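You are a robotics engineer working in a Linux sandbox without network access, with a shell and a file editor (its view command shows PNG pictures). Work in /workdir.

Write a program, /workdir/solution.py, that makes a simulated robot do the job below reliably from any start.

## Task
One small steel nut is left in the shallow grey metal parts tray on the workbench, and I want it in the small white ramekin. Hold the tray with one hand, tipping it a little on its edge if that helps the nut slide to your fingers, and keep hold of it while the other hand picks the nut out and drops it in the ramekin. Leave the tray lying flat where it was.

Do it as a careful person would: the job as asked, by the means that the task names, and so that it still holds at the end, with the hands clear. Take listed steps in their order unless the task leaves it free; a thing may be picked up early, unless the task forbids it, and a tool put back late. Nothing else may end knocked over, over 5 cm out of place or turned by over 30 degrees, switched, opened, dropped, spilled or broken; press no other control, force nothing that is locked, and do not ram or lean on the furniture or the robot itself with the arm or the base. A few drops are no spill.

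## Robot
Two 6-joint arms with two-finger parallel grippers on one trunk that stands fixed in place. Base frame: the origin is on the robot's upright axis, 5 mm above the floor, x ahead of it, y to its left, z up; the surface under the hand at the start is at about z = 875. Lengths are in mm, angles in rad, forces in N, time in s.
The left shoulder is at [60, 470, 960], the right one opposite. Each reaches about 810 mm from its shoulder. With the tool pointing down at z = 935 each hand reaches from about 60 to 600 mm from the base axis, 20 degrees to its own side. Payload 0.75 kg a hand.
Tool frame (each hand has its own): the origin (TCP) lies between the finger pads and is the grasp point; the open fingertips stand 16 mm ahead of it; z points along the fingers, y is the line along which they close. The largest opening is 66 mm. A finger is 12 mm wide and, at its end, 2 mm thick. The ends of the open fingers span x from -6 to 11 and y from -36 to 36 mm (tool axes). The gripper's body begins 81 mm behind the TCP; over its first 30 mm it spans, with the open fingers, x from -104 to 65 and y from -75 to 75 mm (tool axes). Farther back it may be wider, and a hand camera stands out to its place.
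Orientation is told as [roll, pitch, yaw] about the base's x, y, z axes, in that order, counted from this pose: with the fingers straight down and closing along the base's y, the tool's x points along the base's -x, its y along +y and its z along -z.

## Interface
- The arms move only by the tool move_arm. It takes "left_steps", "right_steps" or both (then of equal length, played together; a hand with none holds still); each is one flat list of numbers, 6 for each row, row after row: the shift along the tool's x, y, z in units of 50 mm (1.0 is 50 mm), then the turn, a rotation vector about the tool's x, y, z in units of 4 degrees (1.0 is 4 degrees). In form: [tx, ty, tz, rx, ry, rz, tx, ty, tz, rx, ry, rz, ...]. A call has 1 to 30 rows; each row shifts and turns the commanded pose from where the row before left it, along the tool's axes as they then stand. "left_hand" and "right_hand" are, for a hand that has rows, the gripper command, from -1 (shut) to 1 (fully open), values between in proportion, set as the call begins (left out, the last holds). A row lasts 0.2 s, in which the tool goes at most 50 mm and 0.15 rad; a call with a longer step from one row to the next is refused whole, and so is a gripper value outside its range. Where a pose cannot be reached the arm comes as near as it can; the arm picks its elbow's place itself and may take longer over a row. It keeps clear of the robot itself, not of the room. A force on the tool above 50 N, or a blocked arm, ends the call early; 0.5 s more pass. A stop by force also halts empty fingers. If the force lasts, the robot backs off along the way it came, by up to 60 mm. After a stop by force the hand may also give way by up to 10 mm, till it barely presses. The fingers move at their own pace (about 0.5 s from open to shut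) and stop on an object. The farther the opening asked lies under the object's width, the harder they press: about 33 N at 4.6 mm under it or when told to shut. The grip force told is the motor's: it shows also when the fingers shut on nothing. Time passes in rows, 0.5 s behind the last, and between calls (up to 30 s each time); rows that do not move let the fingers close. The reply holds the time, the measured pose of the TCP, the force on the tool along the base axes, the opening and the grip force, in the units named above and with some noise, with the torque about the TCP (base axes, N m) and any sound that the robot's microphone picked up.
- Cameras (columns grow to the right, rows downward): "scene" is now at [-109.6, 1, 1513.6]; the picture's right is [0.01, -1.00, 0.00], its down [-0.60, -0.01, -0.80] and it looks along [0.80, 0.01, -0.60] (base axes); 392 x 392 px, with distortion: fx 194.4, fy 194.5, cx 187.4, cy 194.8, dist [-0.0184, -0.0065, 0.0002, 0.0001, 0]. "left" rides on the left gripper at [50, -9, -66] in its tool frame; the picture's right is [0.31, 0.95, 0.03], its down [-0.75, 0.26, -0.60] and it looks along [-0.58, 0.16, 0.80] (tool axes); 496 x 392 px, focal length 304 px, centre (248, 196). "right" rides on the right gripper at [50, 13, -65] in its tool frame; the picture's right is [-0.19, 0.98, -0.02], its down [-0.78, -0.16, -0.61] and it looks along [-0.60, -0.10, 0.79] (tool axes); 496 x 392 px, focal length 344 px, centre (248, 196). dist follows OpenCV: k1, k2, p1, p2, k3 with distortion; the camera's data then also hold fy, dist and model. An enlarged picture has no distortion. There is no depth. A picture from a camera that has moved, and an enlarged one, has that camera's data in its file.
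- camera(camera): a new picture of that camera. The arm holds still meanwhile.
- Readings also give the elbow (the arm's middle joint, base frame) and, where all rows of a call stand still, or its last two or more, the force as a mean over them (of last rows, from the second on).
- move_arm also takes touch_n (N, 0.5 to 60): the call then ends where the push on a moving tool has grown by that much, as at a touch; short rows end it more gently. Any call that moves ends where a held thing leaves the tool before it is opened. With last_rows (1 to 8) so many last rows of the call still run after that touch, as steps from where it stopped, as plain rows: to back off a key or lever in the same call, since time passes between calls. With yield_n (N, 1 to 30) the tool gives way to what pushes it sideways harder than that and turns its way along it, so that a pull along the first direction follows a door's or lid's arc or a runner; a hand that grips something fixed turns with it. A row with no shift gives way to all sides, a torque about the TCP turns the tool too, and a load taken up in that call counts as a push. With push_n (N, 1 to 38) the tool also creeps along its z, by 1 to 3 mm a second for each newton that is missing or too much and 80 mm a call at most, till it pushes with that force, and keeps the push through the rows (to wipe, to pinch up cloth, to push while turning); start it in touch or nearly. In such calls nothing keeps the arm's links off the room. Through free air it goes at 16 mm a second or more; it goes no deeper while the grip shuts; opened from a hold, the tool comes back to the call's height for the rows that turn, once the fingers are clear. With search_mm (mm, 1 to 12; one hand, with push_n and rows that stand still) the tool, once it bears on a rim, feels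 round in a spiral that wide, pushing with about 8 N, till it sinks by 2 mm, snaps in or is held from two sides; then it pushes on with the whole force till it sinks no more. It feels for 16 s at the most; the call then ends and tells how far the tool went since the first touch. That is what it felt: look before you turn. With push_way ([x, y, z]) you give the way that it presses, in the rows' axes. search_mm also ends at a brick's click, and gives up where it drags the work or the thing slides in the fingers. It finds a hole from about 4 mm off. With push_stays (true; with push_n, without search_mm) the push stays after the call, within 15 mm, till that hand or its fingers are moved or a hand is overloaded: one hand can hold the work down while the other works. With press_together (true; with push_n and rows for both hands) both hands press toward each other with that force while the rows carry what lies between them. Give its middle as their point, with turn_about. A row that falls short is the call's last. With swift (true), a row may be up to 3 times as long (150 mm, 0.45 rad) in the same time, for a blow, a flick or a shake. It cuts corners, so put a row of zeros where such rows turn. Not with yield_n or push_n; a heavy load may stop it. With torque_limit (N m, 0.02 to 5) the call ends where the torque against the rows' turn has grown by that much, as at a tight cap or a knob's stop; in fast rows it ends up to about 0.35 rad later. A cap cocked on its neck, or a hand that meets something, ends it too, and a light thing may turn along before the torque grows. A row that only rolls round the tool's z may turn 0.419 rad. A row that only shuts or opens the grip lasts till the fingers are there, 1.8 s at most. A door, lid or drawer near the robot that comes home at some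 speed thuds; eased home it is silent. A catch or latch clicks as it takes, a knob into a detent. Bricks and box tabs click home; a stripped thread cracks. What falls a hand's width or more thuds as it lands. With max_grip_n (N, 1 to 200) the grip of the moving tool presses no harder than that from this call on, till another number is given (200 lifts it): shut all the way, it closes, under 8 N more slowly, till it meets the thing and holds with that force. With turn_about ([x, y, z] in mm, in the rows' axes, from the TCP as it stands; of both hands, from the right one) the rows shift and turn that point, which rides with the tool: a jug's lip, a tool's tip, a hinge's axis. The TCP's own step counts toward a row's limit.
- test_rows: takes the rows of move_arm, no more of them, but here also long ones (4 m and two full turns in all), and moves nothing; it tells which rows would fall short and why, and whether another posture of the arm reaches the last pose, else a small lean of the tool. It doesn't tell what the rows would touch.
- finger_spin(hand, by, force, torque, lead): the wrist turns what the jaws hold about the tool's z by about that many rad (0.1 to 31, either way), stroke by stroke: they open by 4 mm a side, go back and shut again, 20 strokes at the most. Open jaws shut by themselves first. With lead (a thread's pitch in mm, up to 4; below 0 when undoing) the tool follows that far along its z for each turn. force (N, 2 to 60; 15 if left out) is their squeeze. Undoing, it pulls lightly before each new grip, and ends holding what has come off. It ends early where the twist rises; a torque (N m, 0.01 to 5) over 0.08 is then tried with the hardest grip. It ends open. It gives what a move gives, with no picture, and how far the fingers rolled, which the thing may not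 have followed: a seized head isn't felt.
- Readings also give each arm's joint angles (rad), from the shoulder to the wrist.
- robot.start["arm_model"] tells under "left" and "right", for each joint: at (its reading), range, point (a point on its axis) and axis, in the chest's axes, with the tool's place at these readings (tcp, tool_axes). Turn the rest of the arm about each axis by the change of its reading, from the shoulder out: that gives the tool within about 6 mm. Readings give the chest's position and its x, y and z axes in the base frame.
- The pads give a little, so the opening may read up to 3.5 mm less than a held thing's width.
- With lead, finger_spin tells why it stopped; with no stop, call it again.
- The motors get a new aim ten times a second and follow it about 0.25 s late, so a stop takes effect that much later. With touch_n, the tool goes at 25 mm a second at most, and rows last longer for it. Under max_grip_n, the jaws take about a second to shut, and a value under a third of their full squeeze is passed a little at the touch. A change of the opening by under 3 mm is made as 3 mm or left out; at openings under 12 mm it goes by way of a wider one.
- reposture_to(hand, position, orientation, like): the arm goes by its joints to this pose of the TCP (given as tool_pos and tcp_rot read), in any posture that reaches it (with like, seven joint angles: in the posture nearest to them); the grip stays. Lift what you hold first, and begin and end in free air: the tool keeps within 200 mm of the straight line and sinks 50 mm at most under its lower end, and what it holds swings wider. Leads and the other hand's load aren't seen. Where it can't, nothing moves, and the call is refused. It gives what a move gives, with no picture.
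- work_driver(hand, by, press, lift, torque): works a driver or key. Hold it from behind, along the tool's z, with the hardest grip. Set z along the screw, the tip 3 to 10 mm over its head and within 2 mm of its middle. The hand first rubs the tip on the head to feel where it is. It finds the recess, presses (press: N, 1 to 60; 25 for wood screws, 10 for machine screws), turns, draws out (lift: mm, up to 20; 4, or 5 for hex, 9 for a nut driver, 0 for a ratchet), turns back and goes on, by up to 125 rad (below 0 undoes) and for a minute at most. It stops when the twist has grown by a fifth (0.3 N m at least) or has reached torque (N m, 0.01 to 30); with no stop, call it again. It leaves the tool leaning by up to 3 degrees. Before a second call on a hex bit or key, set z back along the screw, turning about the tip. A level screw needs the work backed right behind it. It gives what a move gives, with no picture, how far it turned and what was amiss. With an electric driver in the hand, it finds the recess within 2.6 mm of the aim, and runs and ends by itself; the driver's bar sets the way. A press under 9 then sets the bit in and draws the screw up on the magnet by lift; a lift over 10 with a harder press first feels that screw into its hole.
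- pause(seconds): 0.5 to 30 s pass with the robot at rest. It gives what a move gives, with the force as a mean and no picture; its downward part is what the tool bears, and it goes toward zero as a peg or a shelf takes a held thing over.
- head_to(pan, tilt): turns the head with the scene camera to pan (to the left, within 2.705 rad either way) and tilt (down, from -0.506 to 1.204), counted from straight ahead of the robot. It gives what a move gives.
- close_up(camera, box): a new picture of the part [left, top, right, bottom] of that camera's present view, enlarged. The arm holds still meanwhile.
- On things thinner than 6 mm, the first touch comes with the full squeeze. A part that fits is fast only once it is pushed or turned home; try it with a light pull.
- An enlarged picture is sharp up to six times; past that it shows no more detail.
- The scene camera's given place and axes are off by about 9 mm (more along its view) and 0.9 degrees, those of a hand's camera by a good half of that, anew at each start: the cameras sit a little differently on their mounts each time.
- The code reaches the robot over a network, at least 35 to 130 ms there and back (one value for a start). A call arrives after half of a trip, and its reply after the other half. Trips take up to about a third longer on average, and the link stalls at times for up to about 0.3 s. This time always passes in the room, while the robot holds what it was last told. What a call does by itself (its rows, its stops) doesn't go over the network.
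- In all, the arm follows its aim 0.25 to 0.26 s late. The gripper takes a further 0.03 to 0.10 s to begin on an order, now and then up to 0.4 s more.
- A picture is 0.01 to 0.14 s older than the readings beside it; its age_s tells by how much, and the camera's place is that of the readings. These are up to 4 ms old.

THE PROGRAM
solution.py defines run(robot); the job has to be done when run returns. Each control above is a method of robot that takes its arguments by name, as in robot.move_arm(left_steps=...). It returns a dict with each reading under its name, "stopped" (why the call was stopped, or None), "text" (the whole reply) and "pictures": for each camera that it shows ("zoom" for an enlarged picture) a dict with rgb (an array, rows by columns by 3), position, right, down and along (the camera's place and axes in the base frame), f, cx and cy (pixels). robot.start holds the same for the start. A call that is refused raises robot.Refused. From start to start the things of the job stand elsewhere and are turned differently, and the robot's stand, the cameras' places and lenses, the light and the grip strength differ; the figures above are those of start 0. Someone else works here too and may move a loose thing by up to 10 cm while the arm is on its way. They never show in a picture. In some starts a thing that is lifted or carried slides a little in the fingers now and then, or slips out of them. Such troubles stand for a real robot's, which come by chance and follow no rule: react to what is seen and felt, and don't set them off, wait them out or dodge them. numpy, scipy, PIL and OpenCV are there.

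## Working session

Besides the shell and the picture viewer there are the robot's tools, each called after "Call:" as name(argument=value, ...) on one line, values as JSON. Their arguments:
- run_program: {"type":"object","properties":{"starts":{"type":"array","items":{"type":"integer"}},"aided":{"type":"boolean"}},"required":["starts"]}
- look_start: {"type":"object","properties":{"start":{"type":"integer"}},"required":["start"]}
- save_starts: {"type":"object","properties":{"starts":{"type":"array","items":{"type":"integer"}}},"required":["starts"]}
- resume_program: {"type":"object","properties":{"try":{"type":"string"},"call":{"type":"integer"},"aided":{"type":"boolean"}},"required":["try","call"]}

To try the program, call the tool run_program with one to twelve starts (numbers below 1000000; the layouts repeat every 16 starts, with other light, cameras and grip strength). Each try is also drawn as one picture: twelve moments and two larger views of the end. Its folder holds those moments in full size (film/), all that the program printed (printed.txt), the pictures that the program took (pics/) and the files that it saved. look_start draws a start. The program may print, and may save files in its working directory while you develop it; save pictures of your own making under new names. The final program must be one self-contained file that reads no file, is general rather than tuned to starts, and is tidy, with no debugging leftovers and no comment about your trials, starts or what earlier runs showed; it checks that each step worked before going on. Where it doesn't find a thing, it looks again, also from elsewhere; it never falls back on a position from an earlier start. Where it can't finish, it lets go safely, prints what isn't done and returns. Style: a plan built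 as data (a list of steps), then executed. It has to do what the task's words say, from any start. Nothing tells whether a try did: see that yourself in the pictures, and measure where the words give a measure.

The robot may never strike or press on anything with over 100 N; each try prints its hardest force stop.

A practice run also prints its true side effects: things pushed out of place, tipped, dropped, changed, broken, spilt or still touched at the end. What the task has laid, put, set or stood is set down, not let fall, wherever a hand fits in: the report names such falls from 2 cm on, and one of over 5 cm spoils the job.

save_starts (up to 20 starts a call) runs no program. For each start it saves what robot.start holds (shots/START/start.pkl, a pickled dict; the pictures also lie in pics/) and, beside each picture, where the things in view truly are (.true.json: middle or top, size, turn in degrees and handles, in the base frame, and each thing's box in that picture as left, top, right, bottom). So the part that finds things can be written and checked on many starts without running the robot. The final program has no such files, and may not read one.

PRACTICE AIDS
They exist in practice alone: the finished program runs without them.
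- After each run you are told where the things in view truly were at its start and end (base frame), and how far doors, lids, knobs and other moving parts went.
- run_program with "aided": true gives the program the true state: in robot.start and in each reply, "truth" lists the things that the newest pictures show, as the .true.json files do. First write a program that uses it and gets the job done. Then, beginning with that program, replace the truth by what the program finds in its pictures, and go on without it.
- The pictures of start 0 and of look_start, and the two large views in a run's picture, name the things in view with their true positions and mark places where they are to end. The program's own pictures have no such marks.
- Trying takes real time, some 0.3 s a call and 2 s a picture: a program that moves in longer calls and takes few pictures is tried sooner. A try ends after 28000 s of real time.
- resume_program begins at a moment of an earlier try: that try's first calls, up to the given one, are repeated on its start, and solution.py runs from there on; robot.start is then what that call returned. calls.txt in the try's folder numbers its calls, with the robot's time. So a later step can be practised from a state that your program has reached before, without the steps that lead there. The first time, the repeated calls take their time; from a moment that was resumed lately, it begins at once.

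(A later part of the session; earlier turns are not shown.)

View /workdir/m.png

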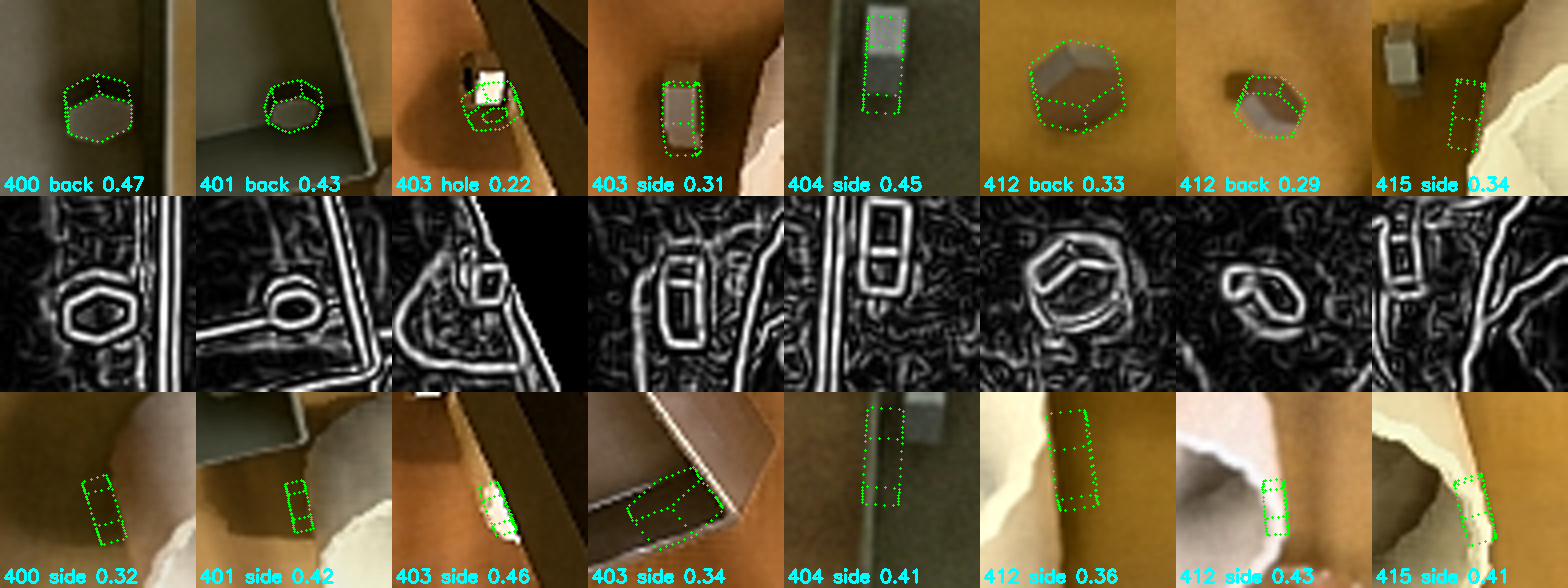

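```bash
cd /workdir; ls; ls dev; wc -l dev/main.py dev/main_v12.py solution.py; ls runs | tail -20
```

```text
dev
lst.py
m.png
m2.png
m_left.png
m_right.png
m_scene.png
pics
runs
shots
solution.py
start0
data.py
e1.py
e2.py
e3.py
e4.py
e5.py
e6.py
e7.py
ed.py
edit1.py
exp5.py
exp6.py
exp7.py
explib.py
fing.py
fing2.py
fing3.py
fits.py
hook_drop.py
hv.pkl
lost.pkl
lost2.pkl
main.py
main_v12.py
mont.py
o1.txt
o14.txt
o2.txt
t10.py
t11.py
t12.py
t13.py
t14.py
t15.py
t16.py
t17.py
t18.py
t19.py
t2.py
t20.py
t3.py
t4.py
t5.py
t6.py
t7.py
t8.py
t9.py
tr.py
vis.py
wides.pkl
wrap.py
  1062 dev/main.py
  1052 dev/main_v12.py
  1117 solution.py
  3231 total
010_start4
011_start209
011_start301
011_start302
011_start303
011_start304
011_start305
011_start306
011_start307
011_start308
011_start309
011_start310
012_start400
012_start401
012_start403
012_start404
012_start406
012_start410
012_start412
012_start415
```

```bash
cd /workdir; sed -n 1,420p dev/main.py
```

```text
"""One hand holds the parts tray by its wall while the other moves the nut from the tray into the ramekin.

Things are found by laying their outlines on the pictures. All places are told as the scene camera sees
them; each hand learns how its own readings differ from that by looking at the thing that it goes for.
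Lengths are in mm, angles in degrees.
"""
from functools import partial
from typing import Callable, NamedTuple

import cv2
import numpy as np
from scipy import ndimage
from scipy.optimize import differential_evolution
from scipy.spatial.transform import Rotation

UP = np.array([0.0, 0.0, 1.0])
WORK_AREA = np.array([480.0, 0.0, 875.0])
HEAD_POSES = ((0.0, 0.8), (0.3, 0.7), (-0.3, 0.7), (0.0, 1.0))

TRAY_HALF = np.array([70.0, 100.0])
TRAY_HEIGHT, TRAY_SHEET, TRAY_WALL = 30.0, 1.4, 4.0
RAMEKIN_RIM, RAMEKIN_FOOT, RAMEKIN_BORE, RAMEKIN_HEIGHT, RAMEKIN_FLOOR = 41.5, 38.0, 37.0, 42.0, 5.0
NUT_RADIUS, NUT_HEIGHT, NUT_HOLE = 8.7, 6.5, 3.9
NUT_WIDTHS, WALL_WIDTHS = (4.0, 21.0), (0.8, 7.0)

SHOULDERS = {"left": np.array([60.0, 470.0, 960.0]), "right": np.array([60.0, -470.0, 960.0])}
LINK, REACH, FULL_REACH = 303.0, 575.0, 594.0
TOOL_DOWN = np.diag([-1.0, 1.0, -1.0])
TIP, WRIST = np.array([3.8, 0.0, 16.0]), np.array([0.0, 0.0, -200.0])
HAND_BALLS = np.array([[4, 0, 0, 12], [2, -18, -38, 24], [2, 18, -38, 24], [52, 0, -78, 19], [30, 0, -100, 22],
                       [-2, -56, -86, 24], [-2, -20, -86, 24], [-2, 20, -86, 24], [-2, 56, -86, 24],
                       [-48, 0, -110, 28], [-84, 0, -108, 30], [0, 0, -145, 46], [0, 0, -180, 44]], float)
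FOREARM_RADII = np.array([40.0, 46.0, 54.0, 44.0, 38.0, 38.0, 38.0])
FULL_OPENING, WALL_OPENING, NUT_OPENING = 66.0, 42.0, 32.0
GRIP_HEIGHT, DROP_DEPTH, LIFT, SAFE_HEIGHT, SAG = 13.0, 24.0, 66.0, 140.0, 5.0
ATTEMPTS, ATTEMPTS_PER_HOLD = 12, 4


class Setback(Exception):
    """A step did not work out, so the job has to look again and plan anew."""


class Impasse(Setback):
    """A setback that will not clear up while the tray is held as it is."""


# ---------------------------------------------------------------- geometry

class Pose(NamedTuple):
    """A place with three axes; both may be stacked along leading dimensions."""
    place: np.ndarray
    axes: np.ndarray

    def outer(self, points):
        return np.asarray(points, float) @ self.axes.T + self.place

    def inner(self, points):
        return (points - self.place) @ self.axes

    def shifted(self, by):
        return Pose(self.place + by, self.axes)

    def backed(self, distance):
        return self.shifted(-distance * self.axes[..., 2])

    def way_to(self, end, count):
        swing = turn_of(end.axes @ np.swapaxes(self.axes, -1, -2))
        return [Pose(self.place + share * (end.place - self.place), turn(share * swing) @ self.axes)
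                for share in np.linspace(0, 1, count)]


def norm(vectors):
    return np.linalg.norm(vectors, axis=-1)


def unit(vectors):
    return vectors / (norm(vectors)[..., None] + 1e-9)


def level(vectors):
    return vectors * [1, 1, 0]


def turn(degrees):
    return Rotation.from_rotvec(degrees, degrees=True).as_matrix()


def turn_of(axes):
    return Rotation.from_matrix(axes).as_rotvec(degrees=True)


def yawed(degrees):
    return turn(np.multiply.outer(degrees, UP))


def heading_of(vectors):
    return np.degrees(np.arctan2(vectors[..., 1], vectors[..., 0]))


def aimed(heading, lean):
    """Tool axes whose fingers point down and, by the lean, toward the heading."""
    return yawed(heading) @ turn(np.multiply.outer(lean, [0, -1, 0])) @ TOOL_DOWN


def grid(half_x, half_y, step):
    xs, ys = np.arange(-half_x, half_x + step / 2, step), np.arange(-half_y, half_y + step / 2, step)
    return np.stack(np.meshgrid(xs, ys, [0.0], indexing="ij"), -1).reshape(-1, 3)


def circle(radius, z, sides):
    angles = np.linspace(0, -2 * np.pi, sides + 1)
    return np.c_[radius * np.cos(angles), radius * np.sin(angles), np.full(sides + 1, z)]


def tray_ring(inset, z):
    return np.c_[[[-1, -1], [-1, 1], [1, 1], [1, -1], [-1, -1]] * (TRAY_HALF - inset), np.full(5, z)]


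def strokes(corners, length):
    """A polyline cut into short strokes, as an array of pairs of ends."""
    corners = np.array(corners, float)
    points = [corners[:1]]
    for a, b in zip(corners[:-1], corners[1:]):
        points.append(np.linspace(a, b, max(1, round(norm(b - a) / length)) + 1)[1:])
    points = np.concatenate(points)
    return np.stack([points[:-1], points[1:]], 1)


def finger_outline(side, opening, length):
    """A finger's end as the hand's camera sees it, in the tool frame."""
    y = opening / 2
    line = np.array([[8.7 + 0.204 * length, y + 2.1 + 0.431 * length, 16 - length], [8.7, y + 2.1, 16],
                     [8.7, y, 16], [-1.1, y, 16], [-1.1 - 0.54 * length, y + 0.147 * length, 16 - 1.5 * length]])
    return (line * [1, side, 1])[::-side]


def on_hand(tip, points):
    """Points of the tool frame for a hand whose fingertips have that pose."""
    return (points - TIP) @ np.swapaxes(tip.axes, -1, -2) + tip.place[..., None, :]


def arm_joints(name, tip):
    """The wrist and the elbow."""
    wrist = tip.place + tip.axes @ (WRIST - TIP)
    span = wrist - SHOULDERS[name]
    rise = np.sqrt(np.maximum(LINK ** 2 - norm(span) ** 2 / 4, 0))[..., None]
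    return wrist, wrist - span / 2 + rise * unit(UP - unit(span) * unit(span)[..., 2:])


def stretch(name, tip):
    return norm(arm_joints(name, tip)[0] - SHOULDERS[name])


def arm_balls(name, tip):
    """The middles and radii of balls that cover the hand and the forearm."""
    forearm = np.linspace(*arm_joints(name, tip), len(FOREARM_RADII), axis=-2)
    return np.concatenate([on_hand(tip, HAND_BALLS[:, :3]), forearm], -2), np.r_[HAND_BALLS[:, 3], FOREARM_RADII]


def outside_tray(tray, points):
    """How far points lie outside the tray's outline, seen from above."""
    beyond = abs(tray.inner(points)[..., :2]) - TRAY_HALF
    return norm(np.maximum(beyond, 0)) + np.minimum(beyond.max(-1), 0)


def outside_ramekin(ramekin, points):
    return norm(level(points - ramekin.place)) - RAMEKIN_RIM


def wall_gap(outside, over_rim):
    """The distance of points from a vessel's wall."""
    return np.hypot(outside + TRAY_WALL / 2, np.maximum(over_rim + TRAY_WALL / 2, 0)) - TRAY_WALL / 2


# ---------------------------------------------------------------- outlines of the things

def facing(sides, eye):
    middles = sides.mean(1)[:, :2]
    return ((eye[:2] - middles) * middles).sum(1) > 0


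def tray_model(eye, length=7.0):
    """The tray's edges as an eye sees them, in the tray's own frame; it is greyer than the wood round it."""
    top, foot = tray_ring(0, TRAY_HEIGHT), tray_ring(0, 0)
    lip, floor = tray_ring(TRAY_SHEET, TRAY_HEIGHT), tray_ring(TRAY_SHEET, TRAY_SHEET)
    inner = np.concatenate([strokes(floor, length)] + [strokes([floor[k], lip[k]], length) for k in range(4)])
    middles = inner.mean(1)
    at_rim = middles + (eye - middles) * (TRAY_HEIGHT - middles[:, 2:]) / (eye[2] - middles[:, 2:])
    edges = [strokes(top, length), strokes(lip, length), inner[(abs(at_rim[:, :2]) < TRAY_HALF - TRAY_SHEET).all(1)]]
    for k in np.flatnonzero(facing(strokes(top, np.inf), eye)):
        edges.append(strokes([top[k], foot[k], foot[k + 1], top[k + 1]], length))
    return {"edges": np.concatenate(edges), "warm": strokes(top, length)}


def ramekin_model(eye, length=6.0):
    """The ramekin's outline; it is lighter and greyer than what lies round it."""
    count = round(2 * np.pi * RAMEKIN_RIM / length)
    rim, foot, bore = (strokes(circle(radius, z, count), np.inf) for radius, z in
                       ((RAMEKIN_RIM, RAMEKIN_HEIGHT), (RAMEKIN_FOOT, 0), (RAMEKIN_BORE, RAMEKIN_HEIGHT)))
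    near = facing(rim, eye)
    outline = np.concatenate([rim[~near], foot[near]])
    return {"warm": outline, "light": np.concatenate([outline[:, ::-1], bore[near]]), "edges": rim}


def nut_model(lie, eye, length=1.5):
    """A hexagon nut that lies with its dark "hole" up, its plain "back" up, or on a "side"."""
    rest = Pose(np.zeros(3), np.eye(3))
    if lie == "side":
        rest = Pose(np.array([0, NUT_HEIGHT / 2, NUT_RADIUS * np.cos(np.pi / 6)]), turn([90, 0, 0]))
    eye, top, foot = rest.inner(eye), circle(NUT_RADIUS, NUT_HEIGHT, 6), circle(NUT_RADIUS, 0, 6)
    near = facing(strokes(foot, np.inf), eye)
    lines = ([top[k:k + 2] for k in range(6) if near[k] or eye[2] > NUT_HEIGHT]
             + [foot[k:k + 2] for k in range(6) if near[k] or eye[2] < 0]
             + [[top[k], foot[k]] for k in range(6) if near[k] or near[k - 1]])
    edges = np.concatenate([strokes(rest.outer(line), length) for line in lines])
    hole = strokes(circle(NUT_HOLE, NUT_HEIGHT, 6), length)
    return {"edges": np.concatenate([edges, hole]), "light": hole} if lie == "hole" else {"edges": edges}


def finger_model(opening):
    """Both fingers; they are darker and greyer than what lies behind them."""
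    outline = np.concatenate([strokes(finger_outline(side, opening, 30), 2) for side in (-1, 1)]) - TIP
    return lambda eye: {"light": outline, "warm": outline[::2]}


def joined(model):
    """A model's strokes in one array, with the slice that belongs to each image layer."""
    cuts = np.cumsum([0] + [len(part) for part in model.values()])
    return np.concatenate(list(model.values())), list(zip(model, map(slice, cuts, cuts[1:])))


# ---------------------------------------------------------------- pictures

class Fit(NamedTuple):
    score: float
    pose: Pose


def best_of(fits):
    return max(fits, key=lambda fit: fit.score, default=Fit(0.0, None))


def sample(layer, pixels, border=cv2.BORDER_CONSTANT):
    spots = np.clip(pixels, -9, 9999).astype(np.float32).reshape(-1, 2)
    rows = np.pad(spots, ((0, 1024 - len(spots) % 1024), (0, 0))).reshape(-1, 1024, 2)
    values = cv2.remap(layer, rows, None, cv2.INTER_LINEAR, borderMode=border)
    return values.reshape(rows.size // 2, -1)[:len(spots)].reshape(pixels.shape[:-1] + layer.shape[2:])


def disk(size):
    return cv2.getStructuringElement(cv2.MORPH_ELLIPSE, (size, size))


def sharp_slope(image, along_x):
    """An image's slope without the broad ramps that shadows and the grain of wood make."""
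    slope = cv2.Sobel(image, -1, along_x, 1 - along_x) / 8
    ramps = cv2.medianBlur(cv2.resize(slope, None, fx=0.5, fy=0.5, interpolation=cv2.INTER_AREA), 5)
    return slope - cv2.resize(ramps, slope.shape[1::-1])


class View:
    """One picture with its camera and the image layers that outlines are matched to."""

    def __init__(self, picture):
        axes = np.array([picture["right"], picture["down"], picture["along"]], float).T
        self.camera = Pose(np.array(picture["position"], float), axes)
        self.f = float(picture["f"])
        self.centre = np.array([picture["cx"], picture["cy"]]) - 0.5
        self.log = np.log(cv2.GaussianBlur(np.array(picture["rgb"], np.float32), (0, 0), 0.8) + 15)
        self.open = np.ones(self.log.shape[:2], np.float32)
        self.layers = {}

    def project(self, points):
        local = self.camera.inner(points.reshape(-1, 3)).reshape(points.shape)
        return self.centre + self.f * local[..., :2] / np.maximum(local[..., 2:], 1.0)

    def lay(self, shapes):
        """The middles and normals, in pixels, of strokes in space."""
        ends = self.project(shapes).astype(np.float32)
        along = unit(ends[:, :, 1] - ends[:, :, 0])
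        return (ends[:, :, 0] + ends[:, :, 1]) / 2, np.stack([along[..., 1], -along[..., 0]], -1)

    def shows(self, points):
        return sample(self.open, self.project(points)) > 0.5

    def silhouette(self, points, margin):
        mask = np.zeros_like(self.open)
        cv2.fillConvexPoly(mask, cv2.convexHull(self.project(points).round().astype(np.int32)), 1)
        return cv2.dilate(mask, disk(2 * margin + 1))

    def hide_arm(self, name, tip):
        middles, radii = arm_balls(name, tip)
        middles, radii = np.r_[middles, np.linspace(middles[-1], SHOULDERS[name], 7)], np.r_[radii, [60.0] * 7]
        for pixel, depth, radius in zip(self.project(middles), self.camera.inner(middles)[:, 2], radii):
            if depth > radius:
                cv2.circle(self.open, pixel.astype(int).tolist(), int((radius + 14) * self.f / depth), 0, -1)

    def layer(self, kind, blur):
        if (kind, blur) not in self.layers:
            if blur:
                gain = float(np.hypot(1, blur)) if kind == "edges" else 1.0
                made = gain * cv2.GaussianBlur(self.layer(kind, 0), (0, 0), blur)
            elif kind == "light":
                made = 3 * self.log.mean(2)
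            elif kind == "warm":
                made = 3 * (self.log[..., 0] - self.log[..., 2])
            else:
                gx, gy = sharp_slope(self.log, 1), sharp_slope(self.log, 0)
                xx, yy, xy = (gx * gx).mean(2), (gy * gy).mean(2), (gx * gy).mean(2)
                scale = cv2.dilate(xx + yy, np.ones((3, 3))) + 0.02 ** 2 + 4 * np.median(xx + yy)
                made = np.dstack([xx - yy, 2 * xy]) * (self.open / scale)[..., None]
            self.layers[kind, blur] = made
        return self.layers[kind, blur]

    def match(self, kind, spots, normals, blur):
        """How well an edge with that normal fits at each spot: any edge, or a rise of the named layer."""
        layer = self.layer(kind, blur)
        if kind == "edges":
            z = sample(layer, spots)
            return z[..., 0] * (normals[..., 0] ** 2 - normals[..., 1] ** 2) + z[..., 1] * 2 * normals.prod(-1)
        ahead, behind = (sample(layer, spots + way * (blur + 0.7) * normals, cv2.BORDER_REPLICATE) for way in (1, -1))
        return np.tanh(ahead - behind) * sample(self.open, spots)

    def clutter(self, around):
        """The pixels that differ, in colour or by sharp edges, from the bare bench round a place."""
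        log = cv2.GaussianBlur(self.log, (0, 0), 1.0)
        traits = np.dstack([np.diff(log), *np.gradient(log.mean(2))])
        places = around + grid(150, 250, 5)
        columns, rows = self.project(places[self.shows(places)]).astype(int).T
        wood = traits[rows, columns]
        usual = np.median(wood, 0)
        weight = np.diag((1.5 * np.median(abs(wood - usual), 0) + 1e-4) ** -2)

        def oddness(values):
            return np.sqrt(((values - usual) @ weight * (values - usual)).sum(-1))

        for _ in range(3):
            plain = wood[oddness(wood) < 3.5]
            usual, weight = plain.mean(0), np.linalg.pinv(np.cov(plain.T))
        odd = cv2.morphologyEx((oddness(traits) > 5.5).astype(np.uint8), cv2.MORPH_CLOSE, disk(9))
        patches = ndimage.label(odd == 0)[0]
        shares = np.bincount(patches[rows, columns], minlength=patches.max() + 1) / len(rows)
        return cv2.erode(odd | (shares[patches] < 0.02), disk(5)).astype(np.float32)


def align(view, outline, parts, spread, blurs, crowd):
    """Finds the parameters, near zero by their spread, for which an outline lies best on the picture.

    outline(parameters) gives strokes in space; parts pairs each image layer with a slice of those strokes.
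    A crowd of guesses slides onto the nearest edges; a second crowd starts around the best of them.
    """
    random, spread = np.random.default_rng(0), np.array(spread, float)
    eye, offsets = np.eye(len(spread)), np.arange(-3.0, 4.0)[:, None, None]

    def laid(guesses):
        return view.lay(outline(guesses * spread))

    def matches(spots, normals, blur):
        return np.concatenate([view.match(kind, spots[..., part, :], normals[:, part], blur)
                               for kind, part in parts], -1)

    def slide(guesses, blur):
        spots, normals = laid(guesses)
        fits = np.maximum(matches(spots + (blur * offsets)[..., None] * normals, normals, blur), 1e-3)
        votes, strength = (fits * np.exp(-offsets ** 2 / 18)) ** 4, fits.max(0) * (fits.max(0) > 0.02)
        gap = blur * (votes * offsets).sum(0) / votes.sum(0)
        slope = np.stack([((laid(guesses + 0.05 * e)[0] - spots) * normals).sum(-1) / 0.05 for e in eye], -1)
        step = np.zeros_like(guesses)
        for _ in range(3):
            miss = gap - (slope @ step[..., None])[..., 0]
            weighted = (slope * (strength / (blur ** 2 + miss ** 2))[..., None]).transpose(0, 2, 1)
            stiffness = weighted @ slope
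            step = np.linalg.solve(stiffness + eye, weighted @ gap[..., None] - guesses[..., None])[..., 0]
        return guesses + step, stiffness

    def scores(guesses, blur):
        spots, normals = laid(guesses)
        return matches(spots, normals, blur).sum(1) / (0.7 * sample(view.open, spots).sum(1) + 0.3 * spots.shape[1])

    best, scatter = np.zeros(len(spread)), eye
    for _ in range(2):
        guesses = random.multivariate_normal(best, scatter, crowd)
        for blur in blurs:
            guesses = np.r_[guesses, [best]]
            for _ in range(3):
                guesses, stiffness = slide(guesses, blur)
            order = np.argsort(0.003 * (guesses ** 2).sum(1) - scores(guesses, min(blur, 2)))[:len(guesses) // 2]
            guesses, stiffness = guesses[order], stiffness[order]
        best, scatter = guesses[0], np.linalg.inv(stiffness[0] / 20000 + eye)
    return best * spread, float(scores(best[None], blurs[-1])[0])


def fit_model(view, model, guess, shift, twist=(0, 0, 0), size=0.0, pivot=None, blurs=(4, 2, 1), crowd=40):
    """Shifts a modelled thing, and twists and sizes it about a pivot, until it lies on the picture."""
    pivot = guess.place if pivot is None else pivot
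    shape, parts = joined(model(guess.inner(view.camera.place)))
    points = guess.outer(shape.reshape(-1, 3)) - pivot

    def outline(p):
        moved = points @ (turn(-p[:, 3:6]) * (1 + p[:, 6, None, None])) + (pivot + p[:, :3])[:, None]
        return moved.reshape(len(p), -1, 2, 3)

    best, score = align(view, outline, parts, [*shift, *twist, size], blurs, crowd)
    spin = turn(best[3:6])
    return Fit(score, Pose(pivot + spin @ (guess.place - pivot) + best[:3], spin @ guess.axes))


def scan(view, model, length, places, turns, blur, count, apart):
    """The few poses, out of many places and turns, at which a model fits the picture best."""
    places = places[view.shows(places)]
    if not len(places):
        return []
    table = []
    for axes in turns:
        shape, parts = joined(model(Pose(places.mean(0), axes).inner(view.camera.place), length))
        spots, normals = view.lay(shape @ axes.T + places[:, None, None])
        table.append(sum(view.match(kind, spots[:, part], normals[:, part], blur).mean(1) for kind, part in parts))
    scores, best_turns, found = np.max(table, 0), np.argmax(table, 0), []
    for _ in range(count):
        k = scores.argmax()
```

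```bash
cd /workdir; sed -n 420,760p dev/main.py
```

```text
        k = scores.argmax()
        found.append(Pose(places[k], turns[best_turns[k]]))
        scores[norm(places - places[k]) < apart] = -np.inf
    return found


def find_nut(view, places, blur):
    fits = []
    for lie, symmetry in (("hole", 60), ("back", 60), ("side", 180)):
        model = partial(nut_model, lie)
        for guess in scan(view, model, 3, places, yawed(np.arange(0, symmetry, 15)), blur, 6, 4.5):
            fits.append(fit_model(view, model, guess, (1.5, 1.5, 0), (0, 0, 12), 0.06, None, (blur, 0.55 * blur), 12))
    return best_of(fits)


# ---------------------------------------------------------------- hands

class Hand:
    """One arm, moved by the pose of its fingertips."""

    def __init__(self, robot, readings, name):
        self.robot, self.readings, self.name = robot, readings, name
        self.shift, self.twist = np.zeros(3), np.eye(3)
        self.lens_error, self.lens_score = np.zeros(3), 0.0
        view = View(robot.start["pictures"][name])
        self.calibrate(view)
        self.lens = self.mount_of(view)
        inward = -55 * np.sign(SHOULDERS[name][1])
        self.parking = Pose(SHOULDERS[name] + yawed(inward) @ [310, 0, 380], aimed(inward, 55))

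    @property
    def width(self):
        return self.readings[f"{self.name}_grip_width"]

    @property
    def read_tip(self):
        axes = Rotation.from_euler("xyz", self.readings[f"{self.name}_tcp_rot"]).as_matrix() @ TOOL_DOWN
        return Pose(self.readings[f"{self.name}_tool_pos"] + axes @ TIP, axes)

    @property
    def tip(self):
        return Pose(self.read_tip.place + self.shift, self.read_tip.axes @ self.twist)

    def as_read(self, tip):
        return Pose(tip.place - self.shift, tip.axes @ self.twist.T)

    def holds(self, widths):
        return widths[0] < self.width < widths[1] and self.readings[f"{self.name}_grip_force"] > 5

    def calibrate(self, view):
        """Learns from the open fingers where the camera sits on its bracket."""
        fit = fit_model(view, finger_model(self.width), self.read_tip, (5, 5, 5), blurs=(8, 4, 2, 1))
        if fit.score > self.lens_score:
            self.lens_error, self.lens_score = self.read_tip.inner(fit.pose.place), fit.score

    def mount_of(self, view):
        tip = self.read_tip
        return Pose(tip.inner(view.camera.place) - self.lens_error, tip.axes.T @ view.camera.axes)

    def look(self, other):
        picture = self.robot.camera(camera=self.name)["pictures"][self.name]
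        if self.width > FULL_OPENING - 3:
            self.calibrate(View(picture))
        view, tip = View(picture), self.tip
        self.lens = self.mount_of(view)
        view.camera = Pose(tip.outer(self.lens.place), tip.axes @ self.lens.axes)
        for side in (-1, 1):
            root = [[-25, side * (self.width / 2 + 40), -66], [22, side * (self.width / 2 + 40), -45]]
            view.open *= 1 - view.silhouette(on_hand(tip, np.r_[finger_outline(side, self.width, 55), root]), 4)
        view.hide_arm(other.name, other.tip)
        return view

    def viewpoint(self, place, heading):
        """The pose from which the camera sees all round a place, over and between the open fingers."""
        to_tips = self.lens.inner(np.zeros(3))
        ray = self.lens.axes @ unit(np.array([to_tips[0] / to_tips[2], -0.19, 1]))
        axes = aimed(heading, np.clip(41 - np.degrees(np.arccos(ray[2])), 10, 25))
        ray = axes @ ray
        return Pose(place - ray * np.maximum(265, -195 / ray[..., 2:]) - axes @ self.lens.place, axes)

    def settle(self, thing, seen):
        """Corrects the hand's own pose so that a thing lies where it is known to, not where it was seen."""
        tip, read = self.tip, self.read_tip
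        self.shift = thing.outer(seen.inner(tip.place)) - read.place
        self.twist = read.axes.T @ thing.axes @ seen.axes.T @ tip.axes

    def send(self, rows, opening=None):
        order = {f"{self.name}_steps": np.ravel(rows).tolist()}
        if opening is not None:
            order[f"{self.name}_hand"] = opening / 33 - 1
        try:
            self.readings.update(self.robot.move_arm(**order))
        except self.robot.Refused as refusal:
            raise Setback(f"a move of the {self.name} hand was refused: {refusal}") from refusal
        if self.readings["stopped"]:
            raise Setback(self.readings["stopped"])

    def drive(self, target, pace, opening=None):
        """Commands, in a straight line, the whole way from where the fingertips are read to a target."""
        here, there = self.read_tip, self.as_read(target)
        way = (there.place - there.axes @ TIP) - (here.place - here.axes @ TIP)
        swing = turn_of(here.axes.T @ there.axes)
        count = int(np.clip(np.ceil(max(norm(way) / pace, norm(swing) / 7.5)), 1, 30))
        shifts = way @ here.axes @ turn(np.outer(np.arange(count), swing / count))
        self.send(np.c_[shifts / 50, np.tile(swing / 4, (count, 1))] / count, opening)

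    def go(self, target, within, pace=15, opening=None):
        """Drives to a target, or as near as the arm stretches, until the soft joints have followed."""
        inward = unit(level(SHOULDERS[self.name] - target.place))
        for _ in range(100):
            if stretch(self.name, self.as_read(target)) > FULL_REACH:
                target = target.shifted(2 * inward)
        last_miss = np.inf
        for _ in range(4):
            self.drive(target, pace, opening)
            miss = norm(self.tip.place - target.place)
            if miss < within or last_miss - 1 < miss < 1.5 * within:
                return
            if miss > min(last_miss - 1, 55):
                break
            last_miss = miss
        raise Setback(f"the {self.name} hand did not get where it was sent")

    def touch_down(self, target):
        """Lowers the fingertips past a target until they rest on something, and takes that for its height."""
        aim = target
        for _ in range(4):
            aim = aim.shifted(-6 * UP)
            self.drive(aim, 8)
            if self.tip.place[2] > aim.place[2] + 3:
                break
        self.shift[2] += target.place[2] - self.tip.place[2]

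    def grip(self, opening):
        for _ in range(4):
            before = self.width
            self.send(np.zeros((2, 6)), opening)
            if abs(self.width - before) < 0.5 or (opening and abs(self.width - opening) < 3):
                return

    def draw_back(self, distance, within):
        """Backs away along the fingers, first taking up the slack by which the arm sags when it rises."""
        start = self.tip
        self.drive(start.shifted(22 * UP), 22)
        self.go(start.backed(distance), within, 20)

    def park(self):
        if norm(self.parking.place - self.tip.place) > 45:
            self.go(self.parking, 45, 40)


# ---------------------------------------------------------------- what is on the bench

class Scene:
    """The tray, the ramekin, the nut and the room that other things take up."""
    CELL, CELLS = 6.0, (92, 151, 50)

    def __init__(self, robot, hands):
        self.robot, self.hands = robot, hands
        self.head = self.frame = self.bench = None
        self.tray = self.ramekin = self.nut = None
        self.covered = np.zeros(self.CELLS, bool)
        self.known = np.zeros(self.CELLS[:2], bool)
        self.air_gaps = self.floor_gaps = None

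    def turn_head(self, head):
        if head != self.head:
            self.robot.head_to(pan=head[0], tilt=head[1])
            self.head, self.frame = head, View(self.robot.camera(camera="scene")["pictures"]["scene"])

    def zoom(self, place, half):
        side = min(self.frame.open.shape)
        radius = min(half * self.frame.f / self.frame.camera.inner(place)[2], side / 2)
        middle = np.clip(self.frame.project(place), radius, side - radius)
        box = [int(edge) for edge in np.r_[middle - radius, middle + radius]]
        view = View(self.robot.close_up(camera="scene", box=box)["pictures"]["zoom"])
        for hand in self.hands:
            view.hide_arm(hand.name, hand.tip)
        return view

    def fit_tray(self, guess, shift=6, twist=3):
        rise = 8 if self.bench is None else 0
        return fit_model(self.zoom(guess.place, 160), tray_model, guess, (shift + rise, shift, rise), (0, 0, twist),
                         crowd=100)

    def follow_tray(self):
        """Measures anew a tray that a hand holds and partly hides."""
        fit = self.fit_tray(self.tray, 8, 4)
        if fit.score < 0.35:
            raise Impasse("the tray is not at the hand")
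        self.move_tray(fit.pose)

    def find_tray(self, wide, middle):
        guesses = scan(wide, tray_model, 25, middle + grid(280, 450, 9), yawed(np.arange(-90, 90, 9)), 3, 3, 75)
        rough = best_of(fit_model(wide, tray_model, guess, (12, 12, 0), (0, 0, 7)) for guess in guesses)
        fit = self.fit_tray(rough.pose) if guesses else rough
        if fit.score > 0.44:
            self.tray, self.bench = fit.pose, fit.pose.place[2]
        return fit.score > 0.44

    def find_ramekin(self, wide, middle):
        guesses = scan(wide, ramekin_model, 15, level(middle) + self.bench * UP + grid(280, 450, 7), yawed([0]), 2, 4, 45)
        rough = best_of(fit_model(wide, ramekin_model, guess, (8, 8, 0), crowd=16) for guess in guesses)
        fit = fit_model(self.zoom(rough.pose.place, 130), ramekin_model, rough.pose, (5, 5, 0)) if guesses else rough
        if fit.score > 0.5:
            self.ramekin = fit.pose
        return fit.score > 0.5

    def survey(self, tray_is_held):
        """Finds the tray and the ramekin, turning the head if need be, and maps everything else."""
        for head in sorted(HEAD_POSES, key=lambda pose: pose != self.head):
            self.turn_head(head)
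            middle = yawed(np.degrees(head[0])) @ level(WORK_AREA) + UP * (self.bench or WORK_AREA[2])
            wide = self.zoom(middle, 480)
            if tray_is_held:
                self.follow_tray()
            if (tray_is_held or self.find_tray(wide, middle)) and self.find_ramekin(wide, middle):
                self.map_clutter(wide)
                return
        self.turn_head(HEAD_POSES[0])
        raise Impasse("the tray and the ramekin are not both to be seen")

    @property
    def corner(self):
        return np.array([250.0, -450.0, self.bench])

    def map_clutter(self, view):
        """Takes each spot of the bench to be filled as high up as something covers the bench behind it."""
        cells = self.corner + self.CELL * np.moveaxis(np.indices(self.CELLS), 0, -1)
        pixels, shown = view.project(cells), view.shows(cells)
        tray = self.tray.outer(np.r_[tray_ring(0, 0), tray_ring(0, TRAY_HEIGHT)])
        ramekin = self.ramekin.outer(np.r_[circle(RAMEKIN_RIM, 0, 16), circle(RAMEKIN_RIM, RAMEKIN_HEIGHT, 16)])
        known = np.maximum(view.silhouette(tray, 5), view.silhouette(ramekin, 5))
        clutter = view.clutter((self.tray.place + self.ramekin.place) / 2)
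        self.covered = np.where(shown, sample(clutter, pixels) > 0.5, self.covered)
        self.known = np.where(shown[..., 0], sample(known, pixels[:, :, 0]) > 0.5, self.known)
        filled = np.logical_and.accumulate(self.covered, 2) & ~self.known[..., None]
        feet = ndimage.binary_opening(filled[..., 0], np.ones((3, 3)))
        bulk = ndimage.binary_opening(filled, disk(7)[..., None])
        self.floor_gaps = self.CELL * (ndimage.distance_transform_edt(~feet) - ndimage.distance_transform_edt(feet))
        self.air_gaps = self.CELL * (ndimage.distance_transform_edt(~bulk) - ndimage.distance_transform_edt(bulk))

    def gap(self, gaps, points):
        """The distance of points from the other things, read from one of the two maps."""
        cells = np.moveaxis((points - self.corner) / self.CELL, -1, 0)[:gaps.ndim]
        return ndimage.map_coordinates(gaps, cells, order=1, cval=200.0) - self.CELL / 2

    def resting(self, places):
        """Those of the places where the nut has room, each at the height of what it would lie on."""
        tray, ramekin = outside_tray(self.tray, places), outside_ramekin(self.ramekin, places)
        heights = self.bench + TRAY_WALL * (tray < 0) + RAMEKIN_FLOOR * (ramekin < 0)
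        return np.c_[places[:, :2], heights][(abs(tray + 2) > 4) & (abs(ramekin + 4) > 4)]

    def nut_areas(self):
        """Where to look for the nut, the likeliest area first, each with the half width of a picture of it."""
        between = (self.tray.place + self.ramekin.place) / 2
        return [(self.resting(self.tray.outer(grid(62, 92, 1.5))), 140),
                (self.resting(self.ramekin.outer(grid(30, 30, 1.5))), 130),
                (self.resting(between + grid(160, 160, 2)), 180)]

    def in_ramekin(self, place):
        return outside_ramekin(self.ramekin, place) < 0

    def move_tray(self, tray):
        if self.nut is not None and outside_tray(self.tray, self.nut) < 0:
            self.nut = tray.outer(self.tray.inner(self.nut))
        self.tray = tray


# ---------------------------------------------------------------- where the hands go

class Stance(NamedTuple):
    """The pose of the hand on the tray, a slide of the tray, and the other hand's poses at the nut and ramekin."""
    grip: Pose
    slide: np.ndarray
    pick: Pose
    drop: Pose


def lack(gaps, wanted):
    """Squared shortfalls, summed over all but the first dimension."""
    return (np.maximum(wanted - gaps, 0) ** 2).reshape(len(gaps), -1).sum(1)


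def arm_risk(scene, hand, tip, slide):
    """How badly stacked poses bend the wrist or crowd the things, with the tray slid by that much."""
    wrist, elbow = arm_joints(hand.name, tip)
    bend = np.degrees(np.arccos((unit(wrist - elbow) * tip.axes[..., 2]).sum(-1)))
    middles, radii = arm_balls(hand.name, tip)
    body, size = middles[:, 3:9], radii[3:9]
    height = body[..., 2] - scene.bench
    tray = wall_gap(outside_tray(scene.tray, body - slide[:, None]), height - TRAY_HEIGHT)
    ramekin = wall_gap(outside_ramekin(scene.ramekin, body), height - RAMEKIN_HEIGHT)
    return (lack(np.minimum(bend - 25, 118 - bend), 0) + lack(np.minimum(np.minimum(tray, ramekin), height) - size, 10)
            + 0.1 * lack(scene.gap(scene.air_gaps, middles) - radii, 30))


def reach_risk(hand, tip):
    return lack(REACH - stretch(hand.name, hand.as_read(tip)), 0)


def holding_risk(scene, holder, stance):
    grip, slide, still = stance.grip, stance.slide, np.zeros_like(stance.slide)
    rim = scene.tray.outer(strokes(tray_ring(0, 0), 25)[:, 0])
    swept = rim + np.linspace(still, slide, 6, axis=1)[:, :, None]
    gaps = np.minimum(scene.gap(scene.floor_gaps, swept), outside_ramekin(scene.ramekin, swept)).min(2)
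    return (2 * lack(gaps.min(1), np.minimum(gaps[:, 0], 16))
            + reach_risk(holder, grip) + reach_risk(holder, grip.shifted(slide))
            + arm_risk(scene, holder, grip, still) + arm_risk(scene, holder, grip.backed(100), still)
            + arm_risk(scene, holder, holder.viewpoint(scene.tray.place, heading_of(-grip.axes[..., 0])), still)
            + arm_risk(scene, holder, grip.shifted(slide), slide))


def picking_risk(scene, holder, picker, stance):
    pick, drop, slide = stance.pick, stance.drop, stance.slide
    sight_line = TIP + [[2, 0, -3], 0.35 * (picker.lens.place - 80 * UP)]
    lines = [sight_line] + [finger_outline(side, 25, 36) for side in (-1, 1)]
    fingers = on_hand(pick, np.concatenate([strokes(line, 5)[:, 0] for line in lines]))
    risk, height = reach_risk(picker, pick) + reach_risk(picker, drop), fingers[..., 2] - scene.bench
    for outside, rim in ((outside_tray(scene.tray, fingers - slide[:, None]), TRAY_HEIGHT),
                         (outside_ramekin(scene.ramekin, fingers), RAMEKIN_HEIGHT)):
        side = np.sign(np.where(height < 12, outside, 0).sum(1, keepdims=True))
        risk += 5 * lack(np.maximum(side * (outside + TRAY_WALL / 2) - TRAY_WALL / 2, height - rim).min(1), 3)
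    held, radii = arm_balls(holder.name, stance.grip.shifted(slide))
    lifted, poised = pick.backed(LIFT), drop.backed(LIFT)
    viewpoint = picker.viewpoint(scene.tray.place + slide, heading_of(-pick.axes[..., 0]))
    for tip in [viewpoint, pick.backed(100), pick, *lifted.way_to(poised, 5), drop]:
        middles = arm_balls(picker.name, tip)[0]
        apart = norm(middles[:, :16, None] - held[:, None, :16]) - radii[:16, None] - radii[:16]
        risk += arm_risk(scene, picker, tip, slide) + 0.5 * lack(apart.min((1, 2)), 30)
    return risk + reach_risk(picker, lifted) + reach_risk(picker, poised)


def choose_stance(scene, holder, picker, wall):
    """The safest, plainest stance with the holder on that wall of the tray, with its cost and its risk.

    With no wall the holder stays as it grips; with no picker only the grip is chosen.
    """
    def stances(p):
        along, grip_lean, slide_x, slide_y, pick_turn, pick_lean, drop_turn, drop_lean = p
        zero = np.zeros((len(along), 3))
```

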